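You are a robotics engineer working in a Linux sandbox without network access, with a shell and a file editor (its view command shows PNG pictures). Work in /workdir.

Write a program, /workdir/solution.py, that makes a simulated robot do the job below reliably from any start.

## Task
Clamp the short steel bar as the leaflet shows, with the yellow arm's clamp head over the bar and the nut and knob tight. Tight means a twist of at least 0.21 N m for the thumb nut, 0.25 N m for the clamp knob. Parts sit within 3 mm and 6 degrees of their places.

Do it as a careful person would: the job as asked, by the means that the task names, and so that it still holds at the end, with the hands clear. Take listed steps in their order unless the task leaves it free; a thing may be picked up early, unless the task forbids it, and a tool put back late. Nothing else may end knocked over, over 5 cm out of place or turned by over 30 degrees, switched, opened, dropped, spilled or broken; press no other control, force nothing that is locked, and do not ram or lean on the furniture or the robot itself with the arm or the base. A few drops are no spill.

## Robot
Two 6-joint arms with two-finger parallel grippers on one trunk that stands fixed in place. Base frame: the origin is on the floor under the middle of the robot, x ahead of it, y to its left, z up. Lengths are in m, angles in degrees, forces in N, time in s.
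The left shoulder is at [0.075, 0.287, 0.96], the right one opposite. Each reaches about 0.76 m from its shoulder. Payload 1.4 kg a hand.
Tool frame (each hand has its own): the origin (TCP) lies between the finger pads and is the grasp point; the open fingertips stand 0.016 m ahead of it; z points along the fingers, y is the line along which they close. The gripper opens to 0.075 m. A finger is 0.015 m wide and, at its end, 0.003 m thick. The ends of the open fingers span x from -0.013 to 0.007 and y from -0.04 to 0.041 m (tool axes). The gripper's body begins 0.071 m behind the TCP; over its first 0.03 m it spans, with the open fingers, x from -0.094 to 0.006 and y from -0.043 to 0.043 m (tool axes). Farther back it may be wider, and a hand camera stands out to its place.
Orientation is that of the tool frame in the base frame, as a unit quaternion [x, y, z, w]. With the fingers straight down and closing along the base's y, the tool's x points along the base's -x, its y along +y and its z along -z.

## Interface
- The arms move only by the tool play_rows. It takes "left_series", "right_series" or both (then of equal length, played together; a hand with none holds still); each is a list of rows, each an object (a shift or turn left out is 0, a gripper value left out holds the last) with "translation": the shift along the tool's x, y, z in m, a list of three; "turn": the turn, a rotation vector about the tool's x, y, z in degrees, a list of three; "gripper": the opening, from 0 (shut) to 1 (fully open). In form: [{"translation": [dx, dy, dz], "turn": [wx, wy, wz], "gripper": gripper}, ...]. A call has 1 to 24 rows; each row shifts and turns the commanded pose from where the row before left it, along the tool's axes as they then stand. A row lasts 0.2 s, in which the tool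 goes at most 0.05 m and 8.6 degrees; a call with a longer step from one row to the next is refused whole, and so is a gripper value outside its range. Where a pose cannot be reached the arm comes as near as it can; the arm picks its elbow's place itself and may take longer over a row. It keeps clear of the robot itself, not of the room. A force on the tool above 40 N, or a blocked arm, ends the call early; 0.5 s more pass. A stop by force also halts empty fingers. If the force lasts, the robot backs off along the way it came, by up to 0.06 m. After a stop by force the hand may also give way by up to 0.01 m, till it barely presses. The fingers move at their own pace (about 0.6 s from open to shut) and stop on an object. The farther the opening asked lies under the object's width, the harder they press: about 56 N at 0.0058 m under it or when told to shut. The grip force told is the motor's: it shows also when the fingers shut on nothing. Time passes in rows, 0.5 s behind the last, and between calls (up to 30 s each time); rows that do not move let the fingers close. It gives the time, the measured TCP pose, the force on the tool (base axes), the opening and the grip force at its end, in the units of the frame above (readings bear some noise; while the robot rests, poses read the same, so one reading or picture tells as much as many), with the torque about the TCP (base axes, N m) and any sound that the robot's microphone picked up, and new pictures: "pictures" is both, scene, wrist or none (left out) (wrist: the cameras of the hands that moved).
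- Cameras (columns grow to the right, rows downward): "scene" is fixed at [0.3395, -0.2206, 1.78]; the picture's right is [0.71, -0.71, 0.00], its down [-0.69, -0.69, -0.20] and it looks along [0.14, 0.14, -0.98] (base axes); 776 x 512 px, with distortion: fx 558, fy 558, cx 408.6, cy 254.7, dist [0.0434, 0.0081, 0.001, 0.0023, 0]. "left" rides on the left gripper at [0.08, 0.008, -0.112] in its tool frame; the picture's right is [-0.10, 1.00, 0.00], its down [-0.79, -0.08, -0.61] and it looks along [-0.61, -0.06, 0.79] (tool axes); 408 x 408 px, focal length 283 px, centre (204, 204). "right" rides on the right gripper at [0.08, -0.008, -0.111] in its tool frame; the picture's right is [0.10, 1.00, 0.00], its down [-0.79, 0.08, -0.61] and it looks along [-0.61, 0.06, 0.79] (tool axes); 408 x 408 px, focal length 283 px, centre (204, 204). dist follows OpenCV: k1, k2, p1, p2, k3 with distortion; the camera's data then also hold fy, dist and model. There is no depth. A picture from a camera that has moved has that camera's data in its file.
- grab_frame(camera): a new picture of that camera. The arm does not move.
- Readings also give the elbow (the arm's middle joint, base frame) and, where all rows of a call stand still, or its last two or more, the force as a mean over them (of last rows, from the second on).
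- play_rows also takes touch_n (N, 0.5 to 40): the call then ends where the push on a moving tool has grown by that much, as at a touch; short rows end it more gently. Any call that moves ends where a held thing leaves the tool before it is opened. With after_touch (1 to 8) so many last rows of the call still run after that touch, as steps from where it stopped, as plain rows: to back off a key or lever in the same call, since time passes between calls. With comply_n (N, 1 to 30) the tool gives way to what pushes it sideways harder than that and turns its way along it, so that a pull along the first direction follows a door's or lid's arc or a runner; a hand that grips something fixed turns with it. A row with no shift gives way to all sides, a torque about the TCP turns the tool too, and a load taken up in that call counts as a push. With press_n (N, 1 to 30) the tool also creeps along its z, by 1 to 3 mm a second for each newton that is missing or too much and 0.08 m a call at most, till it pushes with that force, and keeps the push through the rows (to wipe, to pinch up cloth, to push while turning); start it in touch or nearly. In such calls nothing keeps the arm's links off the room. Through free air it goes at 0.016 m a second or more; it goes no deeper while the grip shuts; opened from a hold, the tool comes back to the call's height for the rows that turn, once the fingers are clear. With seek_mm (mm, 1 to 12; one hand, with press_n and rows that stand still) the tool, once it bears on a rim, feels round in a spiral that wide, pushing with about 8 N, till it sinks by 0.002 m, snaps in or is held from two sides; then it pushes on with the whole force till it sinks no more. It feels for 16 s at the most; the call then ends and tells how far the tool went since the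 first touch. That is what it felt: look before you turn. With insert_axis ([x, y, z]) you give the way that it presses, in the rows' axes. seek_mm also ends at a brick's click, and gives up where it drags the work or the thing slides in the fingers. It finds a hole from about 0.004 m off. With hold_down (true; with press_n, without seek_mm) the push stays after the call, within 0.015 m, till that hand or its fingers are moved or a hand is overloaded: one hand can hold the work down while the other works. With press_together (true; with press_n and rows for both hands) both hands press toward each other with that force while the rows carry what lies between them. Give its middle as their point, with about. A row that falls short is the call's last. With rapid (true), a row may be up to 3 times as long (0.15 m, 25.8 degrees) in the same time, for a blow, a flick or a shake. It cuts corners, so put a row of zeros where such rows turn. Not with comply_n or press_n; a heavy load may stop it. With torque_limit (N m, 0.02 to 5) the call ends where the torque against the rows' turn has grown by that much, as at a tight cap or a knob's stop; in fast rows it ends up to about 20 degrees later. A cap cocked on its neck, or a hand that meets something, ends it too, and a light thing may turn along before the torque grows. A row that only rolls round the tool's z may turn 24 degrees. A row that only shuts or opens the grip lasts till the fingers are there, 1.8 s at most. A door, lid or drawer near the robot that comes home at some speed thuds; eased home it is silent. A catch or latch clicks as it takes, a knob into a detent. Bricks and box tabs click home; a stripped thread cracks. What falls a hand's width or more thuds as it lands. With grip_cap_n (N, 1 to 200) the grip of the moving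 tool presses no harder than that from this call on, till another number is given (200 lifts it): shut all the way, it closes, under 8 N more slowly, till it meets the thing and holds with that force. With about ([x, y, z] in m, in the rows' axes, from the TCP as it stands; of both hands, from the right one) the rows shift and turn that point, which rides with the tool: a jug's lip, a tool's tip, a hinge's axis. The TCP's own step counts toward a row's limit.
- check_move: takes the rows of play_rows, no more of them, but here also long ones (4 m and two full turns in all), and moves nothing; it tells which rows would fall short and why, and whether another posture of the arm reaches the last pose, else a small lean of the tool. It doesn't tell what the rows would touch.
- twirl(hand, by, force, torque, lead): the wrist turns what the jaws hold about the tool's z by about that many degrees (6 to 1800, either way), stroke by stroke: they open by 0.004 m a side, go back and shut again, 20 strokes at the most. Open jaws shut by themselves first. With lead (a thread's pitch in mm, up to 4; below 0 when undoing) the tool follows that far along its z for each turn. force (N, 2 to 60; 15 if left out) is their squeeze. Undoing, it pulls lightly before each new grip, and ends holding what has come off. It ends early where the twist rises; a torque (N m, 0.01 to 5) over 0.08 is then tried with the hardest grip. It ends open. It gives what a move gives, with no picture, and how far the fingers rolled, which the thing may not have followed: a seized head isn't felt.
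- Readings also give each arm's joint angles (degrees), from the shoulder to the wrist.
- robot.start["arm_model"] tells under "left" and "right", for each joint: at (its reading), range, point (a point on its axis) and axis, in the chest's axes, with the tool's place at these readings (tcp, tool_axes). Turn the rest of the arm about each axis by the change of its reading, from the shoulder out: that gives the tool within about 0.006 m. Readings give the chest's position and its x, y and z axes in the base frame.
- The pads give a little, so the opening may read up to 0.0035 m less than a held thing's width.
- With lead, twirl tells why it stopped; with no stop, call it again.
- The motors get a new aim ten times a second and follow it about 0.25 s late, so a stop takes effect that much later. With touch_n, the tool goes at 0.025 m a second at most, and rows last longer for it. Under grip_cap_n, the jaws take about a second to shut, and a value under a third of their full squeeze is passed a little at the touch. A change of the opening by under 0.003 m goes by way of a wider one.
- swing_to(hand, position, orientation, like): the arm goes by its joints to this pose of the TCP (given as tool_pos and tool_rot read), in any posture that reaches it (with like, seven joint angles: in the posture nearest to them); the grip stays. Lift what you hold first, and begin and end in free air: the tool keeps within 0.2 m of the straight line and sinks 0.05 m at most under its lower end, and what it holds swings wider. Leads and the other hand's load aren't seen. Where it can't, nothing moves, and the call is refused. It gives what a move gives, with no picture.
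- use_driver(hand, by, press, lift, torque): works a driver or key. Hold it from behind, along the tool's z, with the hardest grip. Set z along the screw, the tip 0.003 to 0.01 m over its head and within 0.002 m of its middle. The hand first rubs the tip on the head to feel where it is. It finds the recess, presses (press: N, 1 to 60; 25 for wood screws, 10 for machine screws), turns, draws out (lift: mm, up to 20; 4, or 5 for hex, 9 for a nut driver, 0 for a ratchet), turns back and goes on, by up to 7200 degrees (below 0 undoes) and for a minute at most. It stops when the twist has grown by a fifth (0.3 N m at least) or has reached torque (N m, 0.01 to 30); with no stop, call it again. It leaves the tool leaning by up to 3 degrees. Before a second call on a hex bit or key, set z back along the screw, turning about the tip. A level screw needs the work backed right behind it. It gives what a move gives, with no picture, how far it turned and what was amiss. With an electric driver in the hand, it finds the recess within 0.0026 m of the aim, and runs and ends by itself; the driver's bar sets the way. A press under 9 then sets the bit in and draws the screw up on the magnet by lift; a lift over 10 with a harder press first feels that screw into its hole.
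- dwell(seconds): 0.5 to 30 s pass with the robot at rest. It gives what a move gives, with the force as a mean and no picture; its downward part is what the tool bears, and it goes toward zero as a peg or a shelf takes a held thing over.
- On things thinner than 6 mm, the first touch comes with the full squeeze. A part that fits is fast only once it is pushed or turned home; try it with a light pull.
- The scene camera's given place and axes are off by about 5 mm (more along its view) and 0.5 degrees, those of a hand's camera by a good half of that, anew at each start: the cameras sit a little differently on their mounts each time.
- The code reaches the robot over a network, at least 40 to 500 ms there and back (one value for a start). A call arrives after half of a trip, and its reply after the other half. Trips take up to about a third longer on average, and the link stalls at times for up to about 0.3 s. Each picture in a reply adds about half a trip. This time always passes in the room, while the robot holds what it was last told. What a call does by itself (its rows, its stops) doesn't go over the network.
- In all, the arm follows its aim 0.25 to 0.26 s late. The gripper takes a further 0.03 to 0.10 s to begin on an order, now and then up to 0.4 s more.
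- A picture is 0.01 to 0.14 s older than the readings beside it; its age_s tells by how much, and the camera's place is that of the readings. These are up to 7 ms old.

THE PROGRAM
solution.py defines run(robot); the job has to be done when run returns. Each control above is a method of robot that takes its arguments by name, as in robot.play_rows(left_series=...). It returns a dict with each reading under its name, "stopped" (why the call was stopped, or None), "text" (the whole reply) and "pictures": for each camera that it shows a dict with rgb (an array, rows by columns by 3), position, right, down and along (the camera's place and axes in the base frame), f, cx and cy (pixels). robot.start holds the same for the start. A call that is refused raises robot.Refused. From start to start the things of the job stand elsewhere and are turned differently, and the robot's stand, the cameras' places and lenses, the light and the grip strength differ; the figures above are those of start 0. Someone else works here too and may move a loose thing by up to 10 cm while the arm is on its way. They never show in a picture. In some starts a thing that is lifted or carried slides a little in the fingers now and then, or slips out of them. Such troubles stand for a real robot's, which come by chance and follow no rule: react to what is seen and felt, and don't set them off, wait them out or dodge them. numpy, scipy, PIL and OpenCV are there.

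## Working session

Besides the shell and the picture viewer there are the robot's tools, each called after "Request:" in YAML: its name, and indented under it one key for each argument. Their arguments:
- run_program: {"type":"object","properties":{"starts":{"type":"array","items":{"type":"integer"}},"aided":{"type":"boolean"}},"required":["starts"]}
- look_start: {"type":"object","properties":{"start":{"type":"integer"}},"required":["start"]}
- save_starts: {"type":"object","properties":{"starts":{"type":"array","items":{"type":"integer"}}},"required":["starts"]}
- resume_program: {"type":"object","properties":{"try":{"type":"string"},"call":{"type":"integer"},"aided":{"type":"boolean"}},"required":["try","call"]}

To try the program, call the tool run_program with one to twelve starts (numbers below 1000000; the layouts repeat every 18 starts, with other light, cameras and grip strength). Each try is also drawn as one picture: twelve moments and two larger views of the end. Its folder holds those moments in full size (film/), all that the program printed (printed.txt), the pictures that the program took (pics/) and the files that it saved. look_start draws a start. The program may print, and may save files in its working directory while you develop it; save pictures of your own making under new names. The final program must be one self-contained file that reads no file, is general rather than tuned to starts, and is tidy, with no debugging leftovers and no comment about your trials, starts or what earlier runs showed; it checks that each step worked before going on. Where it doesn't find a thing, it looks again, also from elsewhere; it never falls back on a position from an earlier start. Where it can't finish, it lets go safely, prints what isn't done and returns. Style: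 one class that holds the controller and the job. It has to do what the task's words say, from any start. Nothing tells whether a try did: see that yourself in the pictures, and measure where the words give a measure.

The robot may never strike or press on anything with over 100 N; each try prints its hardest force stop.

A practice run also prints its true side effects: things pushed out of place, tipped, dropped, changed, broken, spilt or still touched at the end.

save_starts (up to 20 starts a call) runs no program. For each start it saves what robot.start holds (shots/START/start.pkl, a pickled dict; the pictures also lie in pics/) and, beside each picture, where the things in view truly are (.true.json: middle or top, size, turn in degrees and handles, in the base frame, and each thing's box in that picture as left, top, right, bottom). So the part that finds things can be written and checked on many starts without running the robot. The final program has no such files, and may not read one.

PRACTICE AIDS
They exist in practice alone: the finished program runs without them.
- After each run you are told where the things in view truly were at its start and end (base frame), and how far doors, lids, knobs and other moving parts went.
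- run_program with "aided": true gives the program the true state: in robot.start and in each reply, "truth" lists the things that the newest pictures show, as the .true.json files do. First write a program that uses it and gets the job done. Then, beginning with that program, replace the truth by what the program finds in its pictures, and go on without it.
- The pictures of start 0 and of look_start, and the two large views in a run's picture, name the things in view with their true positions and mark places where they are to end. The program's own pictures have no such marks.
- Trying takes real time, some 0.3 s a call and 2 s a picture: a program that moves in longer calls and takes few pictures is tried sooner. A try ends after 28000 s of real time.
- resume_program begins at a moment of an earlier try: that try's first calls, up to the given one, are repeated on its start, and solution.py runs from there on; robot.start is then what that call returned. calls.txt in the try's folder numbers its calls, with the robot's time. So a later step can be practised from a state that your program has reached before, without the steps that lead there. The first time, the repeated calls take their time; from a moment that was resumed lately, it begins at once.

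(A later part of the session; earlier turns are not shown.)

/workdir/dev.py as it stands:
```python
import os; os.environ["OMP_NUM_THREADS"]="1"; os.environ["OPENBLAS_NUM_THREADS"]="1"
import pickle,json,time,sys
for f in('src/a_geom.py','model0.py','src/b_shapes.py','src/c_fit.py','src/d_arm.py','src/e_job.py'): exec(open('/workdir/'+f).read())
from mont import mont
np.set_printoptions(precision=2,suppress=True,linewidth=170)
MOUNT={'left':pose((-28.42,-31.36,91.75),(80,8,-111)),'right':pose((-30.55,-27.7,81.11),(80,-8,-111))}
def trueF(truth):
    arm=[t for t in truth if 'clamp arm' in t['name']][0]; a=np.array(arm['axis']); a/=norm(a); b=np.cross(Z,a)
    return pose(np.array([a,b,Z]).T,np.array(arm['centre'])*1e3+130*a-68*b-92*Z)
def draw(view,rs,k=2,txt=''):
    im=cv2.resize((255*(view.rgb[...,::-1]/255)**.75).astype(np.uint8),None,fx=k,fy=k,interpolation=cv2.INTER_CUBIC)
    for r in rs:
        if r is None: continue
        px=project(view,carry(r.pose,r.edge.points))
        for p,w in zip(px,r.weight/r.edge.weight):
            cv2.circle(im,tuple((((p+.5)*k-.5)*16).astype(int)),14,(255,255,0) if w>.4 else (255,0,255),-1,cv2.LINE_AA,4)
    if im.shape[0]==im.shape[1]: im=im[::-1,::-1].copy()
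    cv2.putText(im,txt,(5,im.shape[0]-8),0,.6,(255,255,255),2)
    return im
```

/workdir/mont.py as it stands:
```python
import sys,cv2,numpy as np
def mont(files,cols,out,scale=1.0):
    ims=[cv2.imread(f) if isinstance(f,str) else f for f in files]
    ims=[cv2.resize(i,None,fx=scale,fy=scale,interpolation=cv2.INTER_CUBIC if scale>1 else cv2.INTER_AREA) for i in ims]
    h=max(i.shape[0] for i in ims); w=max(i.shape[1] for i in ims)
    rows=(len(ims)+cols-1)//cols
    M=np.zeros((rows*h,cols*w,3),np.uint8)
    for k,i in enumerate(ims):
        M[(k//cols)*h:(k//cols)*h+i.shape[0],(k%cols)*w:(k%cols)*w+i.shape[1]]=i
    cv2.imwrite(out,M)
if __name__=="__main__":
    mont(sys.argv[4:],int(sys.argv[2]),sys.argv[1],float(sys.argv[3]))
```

```bash
cd /workdir && cat src/e_job.py
```

```text
# ---------------------------------------------------------------- the controller and the job

BENCH_HEIGHT = 740
HOVER = 45
# What an arm's readings may be off by: joint zeros, sag, backlash, its base, its camera's mount, and the rest.
ARM_DOUBT = [[1.6] * 6, [0, 0.25, 0.25, 0.25, 0.15, 0], [0.06] + [0.04] * 5, [0.4] * 3 + [3] * 3,
             [0.25] * 3 + [2, 2, 3.2], [0.15] * 3 + [0.7] * 3]
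BACKLASH = np.array([-0.14, -0.04, 0, -0.03, -0.07, -0.03])
EXACT = spread(0.02, 0.05)


class Trouble(Exception):
    """A step that did not work out."""


class BarClamp:
    def __init__(self, robot):
        self.robot = robot
        self.fixture = shift(z=BENCH_HEIGHT)
        self.errors = np.zeros((13, 6))
        self.doubt = np.diag(np.ravel([[0.1, 0.1, 10, 60, 60, 15]] + 2 * ARM_DOUBT) ** 2 + 1e-8)
        self.hands = [self.new_hand("left", 1, 1), self.new_hand("right", -1, 7)]
        self.take(robot.start)
        self.frame = []
        self.carriage = None
        self.station = PARKED
        kinds = part_kinds()
        self.parts = [Record(name=name, kind=kinds[name], pose=None, seated=False, astray=False)
                      for name in ["vee block", *kinds]]

    def new_hand(self, name, side, row):
        start = self.robot.start
        points = 1000 * (np.array(start["arm_model"][name]["point"]) + start["chest position"])
        shoulder, tool = shift(*points[0, :2], points[1, 2]), self.told_tool(start, name)
        angles = angles_for(inv(shoulder) @ tool)
        return Record(name=name, side=side, row=row, shoulder=shoulder, angles=angles, aim=angles, lash=np.zeros(6),
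                      mount=inv(tool) @ view_of(start["pictures"][name]).told, view=None, held=None, parked=False,
                      placed=False, shunned=[], push=np.zeros(6))

    def part(self, name):
        return next(p for p in self.parts if p.name == name)

    def other(self, hand):
        return self.hands[hand is self.hands[0]]

    # ------------------------------------------------------------ where the hands truly are

    @staticmethod
    def told_tool(reply, name):
        return pose(Rotation.from_quat(reply[name + "_tool_rot"]).as_matrix(), 1000 * np.array(reply[name + "_tool_pos"]))

    def take(self, reply):
        """Takes in a reply; what was learnt of an arm's passing error fades as the arm moves."""
        self.reply = reply
        for hand in self.hands:
            picture = reply["pictures"].get(hand.name)
            hand.view = picture and view_of(picture)
            tool = hand.view.told @ inv(hand.mount) if picture else self.told_tool(reply, hand.name)
            angles = angles_for(inv(hand.shoulder) @ tool)
            moved, hand.angles = angles - hand.angles, angles
            hand.lash = np.clip(hand.lash + moved / 0.15, -1, 1)
            hand.opening = 1000 * reply[hand.name + "_width"]
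            keep, passing = np.exp(-norm(moved) / 30 - 0.03 * (norm(moved) > 0.2)), 6 * (hand.row + 5) + np.arange(6)
            self.errors[hand.row + 5] *= keep
            self.doubt[passing] *= keep
            self.doubt[:, passing] *= keep
            self.doubt[passing, passing] += (1 - keep ** 2) * np.square(ARM_DOUBT[5])
        return reply

    def shoulder(self, hand):
        return inv(twisted(self.fixture, self.errors[0])) @ twisted(hand.shoulder, self.errors[hand.row + 3])

    def misreading(self, hand, angles):
        zeros, sag, lash = self.errors[hand.row:hand.row + 3]
        return zeros + sag * leverage(frames(angles), 2 * Z) + (lash + BACKLASH) * hand.lash

    def tool(self, hand, angles=None):
        """The true pose of a hand's tool in the fixture's frame."""
        angles = hand.angles if angles is None else angles
        return twisted(self.shoulder(hand) @ frames(angles + self.misreading(hand, angles))[-1], self.errors[hand.row + 5])

    def mount(self, hand):
        return twisted(hand.mount, self.errors[hand.row + 4])

    def camera(self, hand):
        return self.tool(hand) @ self.mount(hand)

    def angles(self, hand, tool):
        """The readings at which the tool truly has this pose."""
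        true = angles_for(inv(self.shoulder(hand)) @ twisted(tool, -self.errors[hand.row + 5]))
        return np.clip(true - self.misreading(hand, true), *RANGES.T)

    def sensitivity(self, hand, where):
        """How a body's pose, as the hand's camera sees it, changes with each of the errors."""
        back, chain, H = inv(where), frames(hand.angles), np.zeros((13, 6, 6))
        shoulder, tool, camera = (-adjoint(back @ T) for T in (self.shoulder(hand), self.tool(hand), self.camera(hand)))
        joints = tool @ jacobian(chain)
        H[0] = adjoint(back)
        H[hand.row:hand.row + 6] = joints, joints * leverage(chain, 2 * Z), joints * hand.lash, shoulder, camera, tool
        return np.hstack(H)

    def learn(self, hand, found, where, leeway=EXACT):
        """A Kalman step from a fitted body that is known to stand at `where`, give or take `leeway`."""
        before, hand.placed = self.errors.copy(), True
        for _ in range(2):
            H = self.sensitivity(hand, where)
            gain = self.doubt @ H.T @ found.info @ inv(np.eye(6) + (H @ self.doubt @ H.T + leeway) @ found.info)
            miss = twist_between(inv(self.camera(hand)) @ where, found.pose) + H @ (self.errors - before).ravel()
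            self.errors = before + (gain @ miss).reshape(before.shape)
        self.doubt = self.doubt - gain @ H @ self.doubt
        self.doubt = (self.doubt + self.doubt.T) / 2

    # ------------------------------------------------------------ seeing

    def bodies(self, but=None):
        """All that stands on the bench, as (solids, pose) pairs."""
        every = [(self.frame, np.eye(4))] + [(p.kind.solids, p.pose) for p in self.parts if p.pose is not None]
        every += [(CARRIAGE, self.carriage)] if self.carriage is not None else []
        return [(solids, T) for solids, T in every if but is None or solids is not but[0] or T is not but[1]]

    def own_bodies(self, hand, load=True):
        """The hand and its load, in its camera's axes."""
        own = [(finger_solids(hand.opening, "hand", 0.8) + PALM, inv(self.mount(hand)))]
        return own + ([(hand.held.part.kind.solids, hand.held.seen)] if hand.held and load else [])

    def surroundings(self, hand, but=None, load=True):
        back = inv(self.camera(hand))
        return [(solids, back @ T) for solids, T in self.bodies(but)] + self.own_bodies(hand, load)

    def view(self, hand):
        if hand.view is None:
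            self.take({**self.reply, "pictures": self.robot.grab_frame(camera=hand.name)["pictures"]})
        return hand.view

    def masks(self, hand):
        view = self.view(hand)
        if not hasattr(view, "masks"):
            hidden = silhouette(view, self.own_bodies(hand), 3)
            view.masks = {name: mask & ~hidden for name, mask in colour_masks(view).items()} | {"any": ~hidden}
        return view.masks

    def sight(self, hand, solids, where, leeway, search=0, instead=None):
        """Fits a body that stands near `where` to the hand's picture."""
        view, H, camera = self.view(hand), self.sensitivity(hand, where), self.camera(hand)
        others = self.surroundings(hand, instead or (solids, where))
        return fit(view, solids, inv(camera) @ where, H @ self.doubt @ H.T + leeway, others, camera[2, :3], search)

    def sight_fingers(self, hand):
        """Learns how the camera sits on its mount from where the fingers show."""
        rows = 6 * (hand.row + 4) + np.arange(6)
        mount = self.mount(hand)
        H = -adjoint(mount) @ np.eye(self.errors.size)[rows]
        doubt = H @ self.doubt @ H.T + spread(0.2, 0.7)
        shield = [([box((-100, 14), (-90, 90), (-105, -52), "hand", 200)], inv(mount))]
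        found = fit(self.view(hand), finger_solids(hand.opening, "finger"), inv(mount), doubt, shield,
                    self.camera(hand)[2, :3], 3)
        if found and found.share > 0.15:
            gain = self.doubt @ H.T @ found.info @ inv(np.eye(6) + doubt @ found.info)
            self.errors += (gain @ twist_between(inv(mount), found.pose)).reshape(-1, 6)
            self.doubt = self.doubt - gain @ H @ self.doubt

    def sight_fixture(self, hand):
        """Puts the hand's place right by the fixture, if enough of that is in view."""
        where = np.eye(4)
        for search in (0, 5):
            view, H, camera = self.view(hand), self.sensitivity(hand, where), self.camera(hand)
            found = fit(view, self.frame, inv(camera), H @ self.doubt @ H.T + spread(0.1, 0.5),
                        self.surroundings(hand)[1:], camera[2, :3], search)
            if found is None or found.edge.weight.sum() < 50:
                return False
            if found.share > (0.33 if search else 0.45) and found.matched > 30:
                self.learn(hand, found, where)
                return True
        return False

    def find_fixture(self):
        solids = FIXTURE + carriage_solids(PARKED)
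        for hand in self.hands:
            self.sight_fingers(hand)
        turns = [(hand, None) for hand in self.hands] + [(hand, swing * hand.side) for swing in (-30, 5, -55, 35)
                                                         for hand in self.hands]
        for hand, swing in turns:
            if swing is not None:
                self.travel(hand, self.tool(hand, np.array([swing, 5, 62, 93, 0, 0])), opening=75, least=280)
            view, camera = self.view(hand), self.camera(hand)
            score, guess = guess_fixture(view, self.masks(hand), camera)
            found = score > 12 and fit(view, solids, inv(camera) @ guess, spread(3, (10, 10, 14), shift(-60, 60, 70)),
                                       self.own_bodies(hand), camera[2, :3], 6)
            if found and found.share > 0.42 and found.matched > 120:
                where = camera @ found.pose
                self.fixture = self.fixture @ pose(Z * heading(where[:3, 0]), (*where[:2, 3], 0))
                self.frame = solids
                return self.learn(hand, found, np.eye(4))
        raise Trouble("the fixture was not found")

    @staticmethod
    def leeway(part, where, turn, move):
        """How far a part that lies on a level face may be off."""
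        spin = 0.01 if part.kind.round and abs(where[2, 2]) > 0.9 else turn
        return spread((0.3, 0.3, spin), (move, move, 0.3), pose(where[:3, :3].T, part.kind.middle))

    def levelled(self, hand, part, where, found):
        """The pose `where`, slid and turned on its level to where a fit has found the part."""
        seen, middle = self.camera(hand) @ found.pose, part.kind.middle
        result = pose(Z * heading((seen @ inv(where))[:3, 0])) @ where
        result[:2, 3] += (carry(seen, middle) - carry(result, middle))[:2]
        return result

    def coverage(self, hand, part, seen):
        """Which pixels a part should fill, and the share of them that show its colour."""
        view, masks = self.view(hand), self.masks(hand)
        rows, columns = np.nonzero(silhouette(view, [(part.kind.solids[:1 if part.name == "index pin" else 9], seen)]))
        pick = slice(None, None, 1 + len(rows) // 300)
        rays = rays_through(view, np.c_[columns, rows][pick])
        clear = cast([(part.kind.solids, seen)], rays)[0] < cast(self.surroundings(hand, (part.kind.solids, part.pose)), rays)[0]
        clear &= masks["any"][rows, columns][pick]
        return Record(rows=rows, columns=columns, clear=clear.mean() if len(rows) else 0,
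                      share=masks[part.kind.colour][rows, columns][pick][clear].mean() if clear.any() else 0)

    def try_pose(self, hand, part, where, turn, move, search):
        """Fits a part near a pose; gives the fit if both its edges and its colour agree."""
        found = self.sight(hand, part.kind.solids, where, self.leeway(part, where, turn, move), search,
                           (part.kind.solids, part.pose))
        if found is None or found.share < 0.28 * part.kind.contrast or found.matched < 5:
            return None
        found.cover, found.where = self.coverage(hand, part, found.pose), self.levelled(hand, part, where, found)
        return found if (found.cover.share > 0.55 or part.name == "ram") and found.cover.clear > 0.25 else None

    def accept(self, hand, part, found):
        self.learn(hand, found, found.where, self.leeway(part, found.where, 20, 20))
        part.pose = self.levelled(hand, part, found.where, found)

    def track(self, hand, part, move=4):
        """Looks whether a part is still where it was, and puts its place right."""
        found = self.try_pose(hand, part, part.pose, 4, move, 3)
        if found:
            self.accept(hand, part, found)
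        return bool(found)

    @staticmethod
    def floor(point):
        return PLATE_TOP if -190 < point[0] < 90 and abs(point[1]) < 135 else 0

    def spot(self, hand, part):
        """Searches the hand's picture for a part, by patches of its colour."""
        view, masks, camera, kind = self.view(hand), self.masks(hand), self.camera(hand), part.kind
        holder = self.part("holder").pose
        if part.name in ("index pin", "ram") and holder is not None:
            for x in (-30, 30):
                seat = holder @ shift(x, 0, 2 if part.name == "index pin" else 0)
                taken = any(p.pose is not None and norm(p.pose[:2, 3] - seat[:2, 3]) < 10 for p in self.parts)
                found = not taken and self.try_pose(hand, part, seat, 0, 1.5, 0)
                if found:
                    return self.accept(hand, part, found)
        if part.name in ("index pin", "ram") and not part.astray:
            return None
        known = self.surroundings(hand)
        seen = masks["any"] & ~silhouette(view, [([s for s in solids if s.colour in (kind.colour, "red", "yellow")], T)
                                                 for solids, T in known], 2)
        mask = masks[kind.colour] & seen
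        if kind.colour == "steel":
            mask &= masks["bright"] | ~silhouette(view, known[:1], 4)
        mask = cv2.morphologyEx(mask.astype(np.uint8), cv2.MORPH_OPEN, np.ones((3, 3)))
        _, labels, stats, centres = cv2.connectedComponentsWithStats(mask)
        sides, guesses = np.sort(kind.size), []
        for label in 1 + np.argsort(-stats[1:, 4])[:12]:
            point = on_level(view, camera, centres[label:label + 1], sides[0] / 2)[0]
            point = on_level(view, camera, centres[label:label + 1], sides[0] / 2 + self.floor(point))[0]
            area = stats[label, 4] * (carry(inv(camera), point)[2] / view.f) ** 2
            if (0.3 * sides[0] * sides[1] < area < 2.2 * sides[1] * sides[2] and abs(point[0] + 50) < 510
                    and -260 < point[1] < 300 and (part.astray or not self.floor(point))):
                guesses += self.guesses(hand, part, labels == label, seen, point)
        best = None
        for overlap, where in sorted(guesses, key=lambda g: -g[0])[:6 if part.astray else 3]:
< truncated lines 275-342 >
...sing:
            raise Trouble("not found: " + ", ".join(missing))

    # ------------------------------------------------------------ planning

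    def obstacles(self, hand, but=None):
        other = self.other(hand)
        return self.bodies(but) + [(BENCH, np.eye(4))] + [(HAND, self.tool(other))] * other.parked

    def gaps(self, hand, tools, opening, but=None, load=None):
        """For each tool pose, how much room the hand and its load have."""
        balls = hand_balls(opening)
        if load is not None:
            balls = np.vstack([balls, np.c_[load, np.zeros(len(load))]])
        points = carry(tools, balls[:, :3])
        gaps = room(points, self.obstacles(hand, but)) - balls[:, 3]
        if but is not None:
            gaps = np.minimum(gaps, np.where(balls[:, 3] > 20, room(points, [but]) - balls[:, 3], 60))
        behind = (145 + 0.5 * points[..., 2] - points[..., 1]) * 0.9 - balls[:, 3]
        behind = np.where((points[..., 2] < 300) & (np.abs(points[..., 0] + 120) < 360), behind, 60)
        return gaps.min(1), behind.min(1)

    def costs(self, hand, tools, opening, but=None, rises=(0,), margin=0):
        """How awkward each tool pose is for a hand; infinite where it is out of reach or has no room."""
        costs = 4 * (1 + tools[:, 2, 2]) + 3 * tools[:, 2, 1] ** 2
        for rise in rises:
            angles = angles_for(inv(self.shoulder(hand)) @ shift(z=rise) @ tools) - self.errors[hand.row]
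            slack = np.minimum(angles - RANGES[:, 0] - (0, 0, 14, 0, 0, 0), RANGES[:, 1] - angles)
            strain = (np.exp(-np.maximum(slack, 0) / (5, 5, 16, 4, 10, 10)) * (2, 2, 4, 1, 2, 1.5)).sum(1)
            costs += np.where(slack.min(1) > 0, (strain + 0.3 * (angles[:, 5] / 90) ** 2) / len(rises), np.inf)
            able = np.flatnonzero(costs < np.inf)
            if len(able):
                gaps, behind = self.gaps(hand, shift(z=rise) @ tools[able], opening, but)
                costs[able] += np.where(gaps > margin - 1, np.exp(-(gaps - margin) / 4) * 0.5, np.inf)
                costs[able] += np.maximum(15 + margin - behind, 0) / 10
                body = off_body(hand.shoulder @ frames(angles[able])[-1])
                costs[able] += np.where(body > -6, 5 * np.exp(-body / 8), np.inf)
        for shunned in hand.shunned:
            apart = (tools - shunned)[:, :3] / (0.5, 0.5, 0.5, 40)
            costs += 6 * np.exp(-(apart ** 2).sum((1, 2)))
        return costs

    def grasps(self, hand, part, where, slack, rises=(0, HOVER)):
        """For each way of holding a part that lies at `where`: the least cost, and the part's turn that has it."""
        kind, costs = part.kind, np.zeros((len(part.kind.grips), len(part.kind.turns)))
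        for width in {g.width for g in kind.grips}:
            index = [i for i, g in enumerate(kind.grips) if g.width == width]
            tools = (where @ kind.turns)[None] @ np.array([kind.grips[i].tool for i in index])[:, None]
            costs[index] = self.costs(hand, tools.reshape(-1, 4, 4), width + slack, (kind.solids, where), rises).reshape(len(index), -1)
        return costs.min(1), costs.argmin(1)

    def plan(self, part, goal):
        """The next move of a part: straight to its goal, or to a place from where it can be taken there."""
        rest, part.pose = part.pose, None
        try:
            here = [self.grasps(hand, part, rest, 22) for hand in self.hands]
            there = [self.grasps(hand, part, goal, 10) for hand in self.hands]
            ends = [(goal, there, 0)]
            if min((a[0] + 1.5 * b[0]).min() for a, b in zip(here, there)) > 1.5 * min(b[0].min() for b in there) + 5:
                for x, y in STAGING:
                    for yaw in [0] if part.kind.round else range(0, 180, 30):
                        where = pose(Z * yaw, (x, y, self.floor((x, y))))
                        if part.name != "index pin" and room(carry(where, part.kind.corners), self.bodies()[1:]).min() > 25:
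                            between = [self.grasps(hand, part, where, 22) for hand in self.hands]
                            ends.append((where, between, 3 + min((a[0] + 1.5 * b[0]).min() for a, b in zip(between, there))))
        finally:
            part.pose = rest
        moves = []
        for where, ending, later in ends:
            for hand, start, end in zip(self.hands, here, ending):
                costs = start[0] + end[0] * (1.5 if where is goal else 0.5) + later
                i = costs.argmin()
                moves.append(Record(cost=costs[i], hand=hand, grip=part.kind.grips[i], turn=part.kind.turns[start[1][i]],
                                    target=where @ part.kind.turns[end[1][i]], direct=where is goal))
        move = min(moves, key=lambda m: m.cost)
        if move.cost == np.inf:
            raise Trouble(f"no hand can take the {part.name} to its place")
        return move

    # ------------------------------------------------------------ moving

    def play(self, hand, path, opening=None, picture=False, **options):
        """Sends the arm's aim through a list of joint angles, one to a row."""
        poses = frames([hand.aim, *path])[-1]
        rows = [row for A, B in zip(poses, poses[1:]) for row in rows_between(A, B)] + [{}] * picture
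        if opening is not None:
            rows[0]["gripper"] = float(np.clip(opening / 75, 0, 1))
        hand.aim, hand.parked = path[-1], False
        for i in range(0, len(rows), 24):
            self.take(self.robot.play_rows(**{hand.name + "_series": rows[i:i + 24]}, **options,
                                           pictures="wrist" if picture and i + 24 >= len(rows) else "none"))
            if self.reply["stopped"] or "out of reach" in self.reply["text"]:
                self.anchor(hand)
                return False
        return True

    def anchor(self, hand):
        """Sets the arm's aim to where the arm is, after a call that has left the aim unknown."""
        T = hand.shoulder @ frames(hand.angles)[-1]
        hand.aim = hand.angles
        self.take(self.robot.swing_to(hand=hand.name, position=(T[:3, 3] / 1000).tolist(),
                                      orientation=Rotation.from_matrix(T[:3, :3]).as_quat().tolist()))

    def lead(self, hand, angles, force=0 * Z, torque=0 * Z):
        """The aim at which the soft arm, in this posture, carries its load and pushes with a force and a torque."""
        weight, back = hand.held.part.kind.weight if hand.held else 0, self.shoulder(hand)[:3, :3].T
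        return angles + SOFTNESS * leverage(frames(angles), back @ (force + weight * Z), back @ torque)

    def glide(self, hand, stops, pace, force=0 * Z, **options):
        """Moves through joint angles at so many mm a row at the most, easing in and out."""
        path = [hand.angles]
        for stop in stops:
            path += list(np.linspace(path[-1], stop, 2 + int(np.abs(stop - path[-1]).max() / 3))[1:])
        poses = frames(path)[-1]
        steps = np.array([twist_between(A, B) for A, B in zip(poses, poses[1:])])
        way = np.r_[0, np.cumsum(np.maximum(norm(steps[:, 3:], axis=1) / pace, norm(steps[:, :3], axis=1) / 7.5) + 1e-9)]
        count = int(way[-1] + 2) if way[-1] > 1 else 1
        speeds = np.minimum(1, np.minimum(np.arange(count) + 1, count - np.arange(count)) / 2)
        marks = np.r_[0, np.cumsum(speeds) / speeds.sum() * way[-1]]
        path = np.array([np.interp(marks, way, joint) for joint in np.array(path).T]).T
        drag, aims = np.zeros(6), []
        for before, angles in zip(path, path[1:]):
            drag = np.clip(drag + 3 * (angles - before) * FRICTION, -0.85 * FRICTION, 0.85 * FRICTION)
            aims.append(self.lead(hand, angles, force) + drag)
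        hand.push = np.zeros(6)
        return self.play(hand, aims, **options)

    def line(self, hand, start, end):
        """Joint angles along a straight way of the tool."""
        twist = twist_between(start, end)
        count = 1 + int(max(norm(twist[3:]) / 20, norm(twist[:3]) / 5))
        return [self.angles(hand, twisted(start, twist * (i + 1) / count)) for i in range(count)]

    def slide(self, hand, tool, pace=12, **options):
        return self.glide(hand, self.line(hand, self.tool(hand), tool), pace, **options)

    def travel(self, hand, tool, opening=None, least=0, parking=False):
        """Takes a hand up, over all that is in the way, and down to a pose; the other hand makes way first."""
        other = self.other(hand)
        if not other.parked and not parking:
            self.park(other)
        start, width = self.tool(hand), max(hand.opening, opening or 0)
        load = carry(self.mount(hand) @ hand.held.seen, hand.held.part.kind.corners) if hand.held else None
        ways = []
        for height in range(least, 381, 20):
            first, second = (shift(z=max(0, height - T[2, 3])) @ T for T in (start, tool))
            up, down = self.line(hand, start, first), self.line(hand, tool, second)
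            across = np.linspace(up[-1], down[-1], 2 + int(np.abs(up[-1] - down[-1]).max() / 3))
            gaps = self.gaps(hand, np.array([self.tool(hand, angles) for angles in across]), width, load=load)
            gap = np.min([*gaps, off_body(hand.shoulder @ frames(across)[-1])])
            ways.append((min(gap, 22), -height, up + down[::-1] + [self.angles(hand, tool)]))
            if gap >= 22:
                break
        return self.glide(hand, max(ways, key=lambda w: w[:2])[2], 30 if hand.held else 42, opening=opening,
                          picture=not parking)

    def park(self, hand):
        rest = self.tool(hand, np.array([25 * hand.side, -5, 85, 93, 0, 0]))
        self.travel(hand, rest, least=0 if self.frame else 280, parking=True)
        hand.parked = True

    def coax(self, hand, tool, force=0 * Z, **options):
        """One step toward a pose: a faint tremor, and more push for each joint that has stayed stuck."""
        before, target = hand.angles, self.angles(hand, tool)
        miss = target - before
        aim = self.lead(hand, target, force) + np.clip(0.5 * miss, -0.6 * FRICTION, 0.6 * FRICTION) + hand.push
        went = self.play(hand, [aim + 0.4 * FRICTION, aim - 0.3 * FRICTION, aim], **options)
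        left = target - hand.angles
        stuck = np.abs(left - miss) < 0.3 * np.abs(miss)
        hand.push = np.clip(hand.push + 0.35 * left + stuck * 0.3 * FRICTION * np.tanh(left / 0.3),
                            -2 * FRICTION, 2 * FRICTION)
        return went

    def settle(self, hand, tool, level=0.7, upright=1.5, tries=8):
        """Coaxes the sticky joints to a pose, to within so many mm on the level and upright."""
        for attempt in range(tries + 1):
            now = self.tool(hand)
            off = now[:3, 3] - tool[:3, 3]
            if norm(off[:2]) < level and abs(off[2]) < upright and norm(twist_between(now, tool)[:3]) < 1.2:
                return True
            if attempt == tries or not self.coax(hand, tool):
                return False

    def jaws(self, hand, opening, **options):
        self.take(self.robot.play_rows(**{hand.name + "_series": [{"gripper": float(np.clip(opening / 75, 0, 1))}]},
                                       pictures="none", **options))

    # ------------------------------------------------------------ picking

    def sight_load(self, hand):
        """Finds how the held part lies in the fingers; False if it is no longer there."""
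        held, view = hand.held, self.view(hand)
        if abs(hand.opening - held.grip.width + 1.5) > 4:
            return False
        pads, others = inv(self.mount(hand) @ held.seen) @ pose(at=PAD), self.surroundings(hand, load=False)
        same, slid = (fit(view, held.part.kind.solids, held.seen, spread(turn, move, pads), others,
                          self.camera(hand)[2, :3], search)
                      for turn, move, search in (((0.5, 0.7, 0.5), 0.5, 0), ((1, 7, 1), (4, 0.5, 4), 5)))
        if same and slid:
            held.seen = slid.pose if slid.merit > 1.15 * same.merit + 2 and slid.share > same.share else same.pose
        return True

    def pick(self, part, move):
        """Takes a part up as planned; False if it is not where it was, or does not stay in the fingers."""
        hand, opening = move.hand, move.grip.width + 22
        planned = part.pose @ move.turn @ move.grip.tool
        self.travel(hand, shift(z=HOVER) @ planned, opening)
        self.scan(hand)
        for height in (HOVER, 14, 0):
            if height < HOVER:
                self.slide(hand, shift(z=height + 3) @ tool)
                self.settle(hand, shift(z=height) @ tool, 2.5 if height else 1.2, 3 if height else 1.5)
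                self.sight_fixture(hand)
            if part.pose is None or not self.track(hand, part, 6 if height == HOVER else 2):
                part.pose = None
            tool = None if part.pose is None else part.pose @ move.turn @ move.grip.tool
            if tool is None or norm(tool[:3, 3] - planned[:3, 3]) > 20 or norm(twist_between(tool, planned)[:3]) > 15:
                self.slide(hand, shift(z=HOVER - height) @ self.tool(hand))
                return False
        self.settle(hand, tool, 1.5, 1.5, tries=4)
        self.jaws(hand, 0)
        pads = pose(at=PAD)
        miss = twist_between(self.tool(hand) @ pads, tool @ pads) * (0, 1, 0, 1, 0, 1)
        grasp = twisted(pads, miss) @ inv(move.grip.tool @ pads)
        hand.held = Record(part=part, grip=move.grip, seen=inv(self.mount(hand)) @ grasp)
        part.pose = None
        self.slide(hand, shift(z=HOVER) @ self.tool(hand), picture=True)
        return self.sight_load(hand)

    # ------------------------------------------------------------ placing

    def load(self, hand):
        """Where the held part is."""
        return self.camera(hand) @ hand.held.seen

    def holding(self, hand, where):
        """The tool's pose that has the held part at `where`."""
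        return where @ inv(self.mount(hand) @ hand.held.seen)

    def observe(self, hand):
        self.sight_fixture(hand)
        if not self.sight_load(hand):
            raise Trouble(f"the {hand.held.part.name} slipped out of the fingers")

    def bring(self, hand, where, rise=25, level=0.6):
        """Brings the held part down to a pose in free air, by sight."""
        self.travel(hand, self.holding(hand, shift(z=rise) @ where))
        self.observe(hand)
        self.slide(hand, self.holding(hand, shift(z=2) @ where), 6)
        self.settle(hand, self.holding(hand, where), 1.5, 2)
        self.observe(hand)
        self.settle(hand, self.holding(hand, where), level, 1.5)

    def press(self, hand, force, rows=4, **options):
        """Pushes straight down with the tool."""
        down = -self.tool(hand)[2, :3]
        self.take(self.robot.play_rows(**{hand.name + "_series": [{}] * rows}, press_n=force, insert_axis=down.tolist(),
                                       pictures="wrist", **options))
```

```bash
cd /workdir && cat harness.py cfg.py o m; cat solution.py
```

```text
"""Development wrapper: logs, overlay pictures, checkpoints.  cfg.py says what to do."""
from dev import *
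import functools, traceback
class Proxy:
    def __init__(s, robot, log): s.r=robot; s.start=robot.start; s.Refused=robot.Refused; s.n=0; s.log=log
    def __getattr__(s,k):
        f=getattr(s.r,k)
        def g(**kw):
            try: r=f(**kw)
            except s.Refused as e: s.log(f'REFUSED {k} {e}'); raise
            s.n+=1; s.truth=r.get('truth'); r['_call']=k; r['_kw']=kw; return r
        return g
def fmt(x):
    if isinstance(x,np.ndarray):
        if x.shape==(4,4): return '<%.1f %.1f %.1f y%.0f t%.0f>'%(*x[:3,3],heading(x[:3,0]),np.degrees(np.arccos(min(1,abs(x[2,2])))))
        return str(x.round(1)) if x.size<9 else '[..]'
    if isinstance(x,Record):
        if hasattr(x,'name'): return x.name
        if hasattr(x,'direct'): return f'move({x.hand.name} lean{x.grip.lean} w{x.grip.width} cost{x.cost:.1f} to{fmt(x.target)} {"direct" if x.direct else "relay"})'
        if hasattr(x,'share'): return 'fit(%.2f %.0f)'%(x.share,getattr(x,'matched',0))
        return 'rec'
    if isinstance(x,float): return '%.2f'%x
    if isinstance(x,(list,tuple)): return '['+','.join(fmt(i) for i in x[:4])+']'
    if callable(x): return 'fn'
    return str(x)
NAMES={'steel bar':'short steel bar','ram':'small ram'}
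QUIET={'take','told_tool','shoulder','misreading','tool','mount','camera','angles','sensitivity','learn','bodies','own_bodies','surroundings','view','masks','sight','leeway','levelled','coverage','try_pose','floor','headings','obstacles','gaps','costs','grasps','play','glide','line','new_hand','part','spot','jaws','slide','load','holding','carried','ways','rest_height','guesses','other','observe','lead','coax'}
class Dev(BarClamp):
    def __init__(s,robot,verbose=1):
        s.f=open('out.txt','w',buffering=1); s.g=open('replies.txt','w',buffering=1); s.depth=0; s.F=None; s.truth={}; s.verbose=verbose; s.base=0; s.t0=time.process_time()
        os.makedirs('dbg',exist_ok=True); os.makedirs('ck',exist_ok=True)
        super().__init__(Proxy(robot,s.log))
    def log(s,*a): print(' '*s.depth+' '.join(fmt(x) for x in a),file=s.f)
    def n(s): return s.robot.n+s.base
    def overlay(s,h):
        v=h.view; k=2
        im=cv2.resize((255*(v.rgb[...,::-1]/255)**.75).astype(np.uint8),None,fx=k,fy=k,interpolation=cv2.INTER_CUBIC)
        bs=s.surroundings(h); up=s.camera(h)[2,:3]
        for i,(so,T) in enumerate(bs):
            if not len(so) or so[0].colour=='hand': continue
            try: e=outline(v,so,T,bs[:i]+bs[i+1:],up)
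            except Exception: continue
            for p in project(v,carry(T,e.points)): cv2.circle(im,tuple((((p+.5)*k-.5)*16).astype(int)),12,(255,255,0),-1,cv2.LINE_AA,4)
        im=im[::-1,::-1].copy(); cv2.putText(im,f'{s.n()} {h.name}',(5,20),0,.7,(255,255,255),2)
        cv2.imwrite(f'dbg/{s.n():04d}{h.name[0]}.jpg',im)
        s.save(f'v{s.n():04d}{h.name[0]}',h)
    def take(s,r):
        if hasattr(s,'parts'):
            s.n_=s.robot.n; s.robot.n-=1
            for h in s.hands:
                if h.view is not None: s.overlay(h)
            s.robot.n=s.n_
        super().take(r)
        tr=s.robot.truth if s.robot.n else r.get('truth')
        if tr:
            th=tr['things'] if isinstance(tr,dict) else tr
            if s.F is None and any('clamp arm' in t['name'] and t['now']==0 for t in th): s.F=trueF(th)
            s.truth=th
        if '_call' in r and not r.get('_seen'):
            r['_seen']=True; print('#',s.n(),r['_call'],json.dumps(r['_kw'],default=str)[:3000],'\n',r['text'],file=s.g)
            extra=[l for l in r['text'].split('\n') if 'joints allow' not in l and not l.startswith(('clock','left_','right_','chest')) and l.strip() and 'picture' not in l.lower()]
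            kw={k:v for k,v in r['_kw'].items() if k not in('left_series','right_series','pictures','position','orientation','hand','camera')}
            if r['stopped'] or kw or s.verbose>=2 or r['_call'] not in ('play_rows','grab_frame'):
                hn=r['_kw'].get('hand') or r['_kw'].get('camera') or ('left' if 'left_series' in r['_kw'] else 'right'); h=s.hands[hn=='right']
                s.log(f'#{s.n()} {r["_call"]}',kw or '',s.tool(h),'F',np.array(r[hn+'_wrist_force']),'w%.1f'%h.opening,r['stopped'] or '',' | '.join(extra)[:300])
            elif extra: s.log(f'#{s.n()}',' | '.join(extra)[:200])
        return r
    def true_error(s,part,T):
        """estimate minus truth"""
        if s.F is None: return ''
        c=carry(T,part.kind.middle); ts=[t for t in s.truth if t['name']==NAMES.get(part.name,part.name)]
        if not ts: return ''
        t=min(ts,key=lambda t:norm(carry(inv(s.F),np.array(t['centre'])*1e3)-c)); tc=carry(inv(s.F),np.array(t['centre'])*1e3)
        return 'true %s y%.0f t%d err %s'%(tc.round(1),wrapped(t['yaw']-heading(s.F[:3,0])),t['tilt'],(c-tc).round(1))
    def accept(s,h,p,f):
        super().accept(h,p,f); s.log('=',p,p.pose,'sh%.2f cov%.2f sc%.2f'%(f.share,f.cover.share,getattr(f,'score',0)),s.true_error(p,p.pose))
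    def play(s,h,path,*a,**k):
        q=h.angles; r=super().play(h,path,*a,**k)
        if s.verbose==1.5: s.log(f'#{s.n()}',s.tool(h)[:3,3],'aim-q',str((path[-1]-h.angles).round(2)),'dq',str((h.angles-q).round(2)),'F',np.array(s.reply[h.name+'_wrist_force']))
        return r
    def learn(s,h,f,where,*a):
        t=s.tool(h); super().learn(h,f,where,*a)
        if not a: s.log('fix',f,'tool moved',s.tool(h)[:3,3]-t[:3,3])
    def sight_load(s,h,*a,**k):
        r=super().sight_load(h,*a,**k); T=s.camera(h)@h.held.seen
        s.log('load',T,'inhand',twist_between(inv(h.held.grip.tool),s.mount(h)@h.held.seen),'w%.1f'%h.opening,s.true_error(h.held.part,T)); return r
    def save(s,name,viewer=None):
        def hand(h):
            d=dict(vars(h))
            d['view']=None if h is not viewer else Record(**{k:(v.astype(np.float16) if k=='rgb' else v) for k,v in vars(h.view).items() if k!='masks'})
            if h.held: d['held']=dict(vars(h.held),part=[p is h.held.part for p in s.parts].index(True))
            return d
        d={k:v for k,v in vars(s).items() if k not in('f','g','robot','hands','parts','reply','depth','verbose','t0','frame')}
        d.update(base=s.n(),_hands=[hand(h) for h in s.hands],_parts=[{k:v for k,v in vars(p).items() if k!='kind'} for p in s.parts],_frame=len(s.frame))
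        pickle.dump(d,open(f'ck/{name}.pkl','wb'))
    def restore(s,path):
        d=pickle.load(open(path,'rb'))
        for p,q in zip(s.parts,d.pop('_parts')): vars(p).update(q)
        for h,q in zip(s.hands,d.pop('_hands')):
            vars(h).update(q)
            if h.view is not None: h.view.rgb=h.view.rgb.astype(np.float32)
            if h.held: h.held=Record(**dict(q['held'],part=s.parts[q['held']['part']]))
        n=d.pop('_frame'); vars(s).update(d)
        s.frame=[] if not n else FIXTURE if s.carriage is not None else FIXTURE+carriage_solids(s.station)
    def mark(s,name):
        s.save(name); s.log(f'=== CHECKPOINT {name} call {s.n()} clock {s.reply["clock"]} cpu {time.process_time()-s.t0:.0f}')
def wrap(name,f):
    @functools.wraps(f)
    def g(s,*a,**k):
        s.log(f'>{name}',*a,*[f'{x}={fmt(y)}' for x,y in k.items()],f'@{s.n()}') if name not in BRIEF else None
        s.depth+=1; t=time.process_time()
        try: r=f(s,*a,**k)
        finally: s.depth-=1
        t=time.process_time()-t
        if name in BRIEF:
            if name=='settle': s.log(f'settle {r} @{s.n()}',s.tool(a[0])[:3,3]-a[1][:3,3])
            elif name=='travel': s.log(f'travel @{s.n()}',a[0],a[1],r)
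            elif r is False or t>3: s.log(name,*a[1:2],r,f'@{s.n()} {t:.1f}s')
        elif r is not None or t>3: s.log(f'<{name}',r,f'{t:.1f}s')
        return r
    return g
BRIEF={'settle','travel','accept','sight_fixture','sight_fingers','track','sight_load','scan','anchor','park'}
for name,f in vars(BarClamp).items():
    if callable(f) and not isinstance(f,staticmethod) and not name.startswith('_') and name not in QUIET: setattr(Dev,name,wrap(name,getattr(Dev,name)))
def offline(path):
    class R: start=pickle.load(open('/workdir/shots/0/start.pkl','rb')); Refused=Exception
    cwd=os.getcwd(); os.makedirs('/tmp/off',exist_ok=True); os.chdir('/tmp/off'); s=Dev(R()); os.chdir(cwd); s.f=sys.stdout
    if path: s.restore(path)
    return s
def run(robot):
    g=dict(globals()); exec(open('/workdir/cfg.py').read(),g)
    start=robot.start
    if g.get('RESUME'):
        class R:
            start=pickle.load(open('/workdir/shots/0/start.pkl','rb')); Refused=robot.Refused
            def __getattr__(s,k): return getattr(robot,k)
        s=Dev(R(),g.get('VERBOSE',1)); s.restore(g['RESUME']); s.reply=start
    else: s=Dev(robot,g.get('VERBOSE',1))
    try: g['job'](s)
    except Exception: s.log(traceback.format_exc()); print(traceback.format_exc()[-600:])
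    for h in s.hands:
        if h.view is not None: s.overlay(h)
    s.mark('end')
RESUME="/workdir/runs/017_start0/ck/picked.pkl"
def job(s):
    h=s.hands[1]; W=pose(Z*180,(0,39.8,11.5)); rng=np.random.default_rng(0)
    for mode in('hop','coax1','wig'):
      for k,off in enumerate([(0,0),(1.2,0),(0,1.5),(-1.2,-1.2),(0,-1.5),(-1,1.5)]):
        V=shift(*off,0)@W
        s.bring(h,shift(z=7.5)@V,rise=12); tr=''
        s.slide(h,s.holding(h,V),2,force=-.5*Z); n0=s.n()
        for i in range(8):
            L=s.load(h)[:3,3]-W[:3,3]; tr+=' %.1f,%.1f,%.1f'%tuple(L)
            if L[2]<2 or mode=='hop': break
            a=2.4*i; o=np.array([np.cos(a),np.sin(a),0])*(1+.2*i)
            if mode=='coax1':
                d=(V[:3,3]+o-s.load(h)[:3,3])*(1,1,0)
                s.coax(h,s.holding(h,shift(o[0],o[1],L[2]-1)@V),force=-2*Z+.5*d/max(norm(d),1))
            else:
                q=s.angles(h,s.holding(h,shift(0,0,L[2]-1)@V)); A=.8+.25*i
                s.play(h,[s.lead(h,q,-2*Z+A*min(1,(12-j)/3)*np.array([np.cos(j*1.1+a),np.sin(j*1.1+a),0])) for j in range(13)])
        s.observe(h); s.log('RESULT',mode,off,tr,'|',s.load(h),s.true_error(h.held.part,s.load(h)))
#!/bin/bash
# o [pattern] : latest run's log from the first line that matches
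d=${D:-$(ls -d /workdir/runs/* | tail -1)}; echo $d
awk -v p="${1:-.}" 'f||$0~p{f=1;print}' $d/out.txt | cut -c1-${W:-220} | head -${2:-80}
#!/bin/bash
# m cols scale names... : montage of the latest run's overlays
d=${D:-$(ls -d /workdir/runs/* | tail -1)}; c=$1; s=$2; shift; shift; f=""
for n in "$@"; do f="$f $(ls $d/dbg/$(printf %04d $n)*.jpg)"; done
python3 /workdir/mont.py /workdir/v/a.png $c $s $f
import sys; sys.path.insert(0,'/workdir')
from harness import run
```

```bash
cd /workdir && sed -n 272,345p src/e_job.py; cat dev.py; ls runs; ls runs/021_start0
```

```text
                guesses += self.guesses(hand, part, labels == label, seen, point)
        best = None
        for overlap, where in sorted(guesses, key=lambda g: -g[0])[:6 if part.astray else 3]:
            found = overlap > 0.4 and self.try_pose(hand, part, where, 12, 4, 0)
            if found:
                found.score = found.share / kind.contrast + found.cover.share + overlap + 0.1 * (found.where[2, 2] > 0.9)
                best = found if found.score > (best.score if best else 1.75) else best
        if best:
            self.accept(hand, part, best)

    def guesses(self, hand, part, patch, seen, point):
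        """Ways that a part may lie near a point, each with how well it then covers a patch of the picture."""
        view, camera, kind = self.view(hand), self.camera(hand), part.kind
        centre, guesses = np.argwhere(patch).mean(0)[::-1], []
        for rest in kind.rests if part.astray else kind.rests[:1]:
            upright = abs(rest[2, 2]) > 0.9
            for yaw in [0] if kind.round and upright else range(0, 180 if upright else 360, 15):
                where = pose(Z * yaw) @ rest
                where[:3, 3] += (*(point - carry(where, kind.middle))[:2], self.floor(point))
                shape = silhouette(view, [(kind.solids, inv(camera) @ where)]) & seen
                if shape.any():
                    moments = cv2.moments(shape.view(np.uint8))
                    ends = np.array([centre, (moments["m10"] / moments["m00"], moments["m01"] / moments["m00"])])
                    where[:3, 3] += np.subtract(*on_level(view, camera, ends, point[2]))
                    shape = silhouette(view, [(kind.solids, inv(camera) @ where)]) & seen
                    guesses.append(((shape & patch).sum() / (shape | patch).sum(), where))
        return guesses

    def scan(self, hand):
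        """Looks over the whole picture: the fixture, loose parts that have been moved, and those still missing."""
        if not self.sight_fixture(hand) and not hand.placed:
            return
        for part in self.parts:
            if part.pose is not None and not part.seated:
                cover = self.coverage(hand, part, inv(self.camera(hand)) @ part.pose)
                if (cover.clear > 0.6 and len(cover.rows) > 150 and cover.share < 0.35 and part.name != "ram"
                        and not self.track(hand, part, 8)):
                    part.pose = None
        held = [h.held.part for h in self.hands if h.held]
        for part in reversed(self.parts):
            if part.pose is None and not any(part is p for p in held):
                self.spot(hand, part)

    def look_at(self, point, distance, hands=None, skip=0):
        """Brings a camera to where it sees a point from above, clear of the fingers, and scans the picture."""
        ray = pose(Y * -18)[:3, 2]
        options = []
        for hand in hands or self.hands:
            swing = heading(point - self.shoulder(hand)[:3, 3])
            tools = np.array([pose(Z * (swing + turn), point) @ pose(Y * (180 - lean)) @ pose(at=-distance * ray - hand.mount[:3, 3])
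                              for turn in range(-60, 61, 20) for lean in range(-20, 60, 10)])
            costs = self.costs(hand, tools, 75, margin=25) + 0.5 * hand.parked
            options += [(cost, hand, tool) for cost, tool in zip(costs, tools) if cost < np.inf]
        if options:
            _, hand, tool = sorted(options, key=lambda o: o[0])[min(skip, len(options) - 1)]
            self.travel(hand, tool, opening=75)
            self.scan(hand)
            return hand

    def search(self, parts, near=None):
        """Looks round the bench, nearest places first, till the parts are found."""
        places = [np.array([x, y, 0]) for y in (0, -110, 120) for x in (-310, 200, -60)]
        if near is not None:
            places = [near] + sorted(places, key=lambda p: norm(p - near))
        for distance, skip in ((340, 0), (270, 6)):
            for place in places:
                if all(p.pose is not None for p in parts):
                    return
                self.look_at(place, distance, skip=skip)
        missing = [p.name for p in parts if p.pose is None]
        if missing:
            raise Trouble("not found: " + ", ".join(missing))

    # ------------------------------------------------------------ planning
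import os; os.environ["OMP_NUM_THREADS"]="1"; os.environ["OPENBLAS_NUM_THREADS"]="1"
import pickle,json,time,sys
for f in('src/a_geom.py','model0.py','src/b_shapes.py','src/c_fit.py','src/d_arm.py','src/e_job.py'): exec(open('/workdir/'+f).read())
from mont import mont
np.set_printoptions(precision=2,suppress=True,linewidth=170)
MOUNT={'left':pose((-28.42,-31.36,91.75),(80,8,-111)),'right':pose((-30.55,-27.7,81.11),(80,-8,-111))}
def trueF(truth):
    arm=[t for t in truth if 'clamp arm' in t['name']][0]; a=np.array(arm['axis']); a/=norm(a); b=np.cross(Z,a)
    return pose(np.array([a,b,Z]).T,np.array(arm['centre'])*1e3+130*a-68*b-92*Z)
def draw(view,rs,k=2,txt=''):
    im=cv2.resize((255*(view.rgb[...,::-1]/255)**.75).astype(np.uint8),None,fx=k,fy=k,interpolation=cv2.INTER_CUBIC)
    for r in rs:
        if r is None: continue
        px=project(view,carry(r.pose,r.edge.points))
        for p,w in zip(px,r.weight/r.edge.weight):
            cv2.circle(im,tuple((((p+.5)*k-.5)*16).astype(int)),14,(255,255,0) if w>.4 else (255,0,255),-1,cv2.LINE_AA,4)
    if im.shape[0]==im.shape[1]: im=im[::-1,::-1].copy()
    cv2.putText(im,txt,(5,im.shape[0]-8),0,.6,(255,255,255),2)
    return im
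002_start6
003_start6
004_start24
004_start6
005_start6
006_start6
007_start6
008_start24
008_start6
009_start24
010_start24
011_start0
012_start0
013_start0
014_start0
015_start0
016_start0
017_start0
018_start0
019_start0
020_start0
021_start0
calls.txt
ck
dbg
film
film.png
out.txt
pics
printed.txt
replies.txt
solution.py
```

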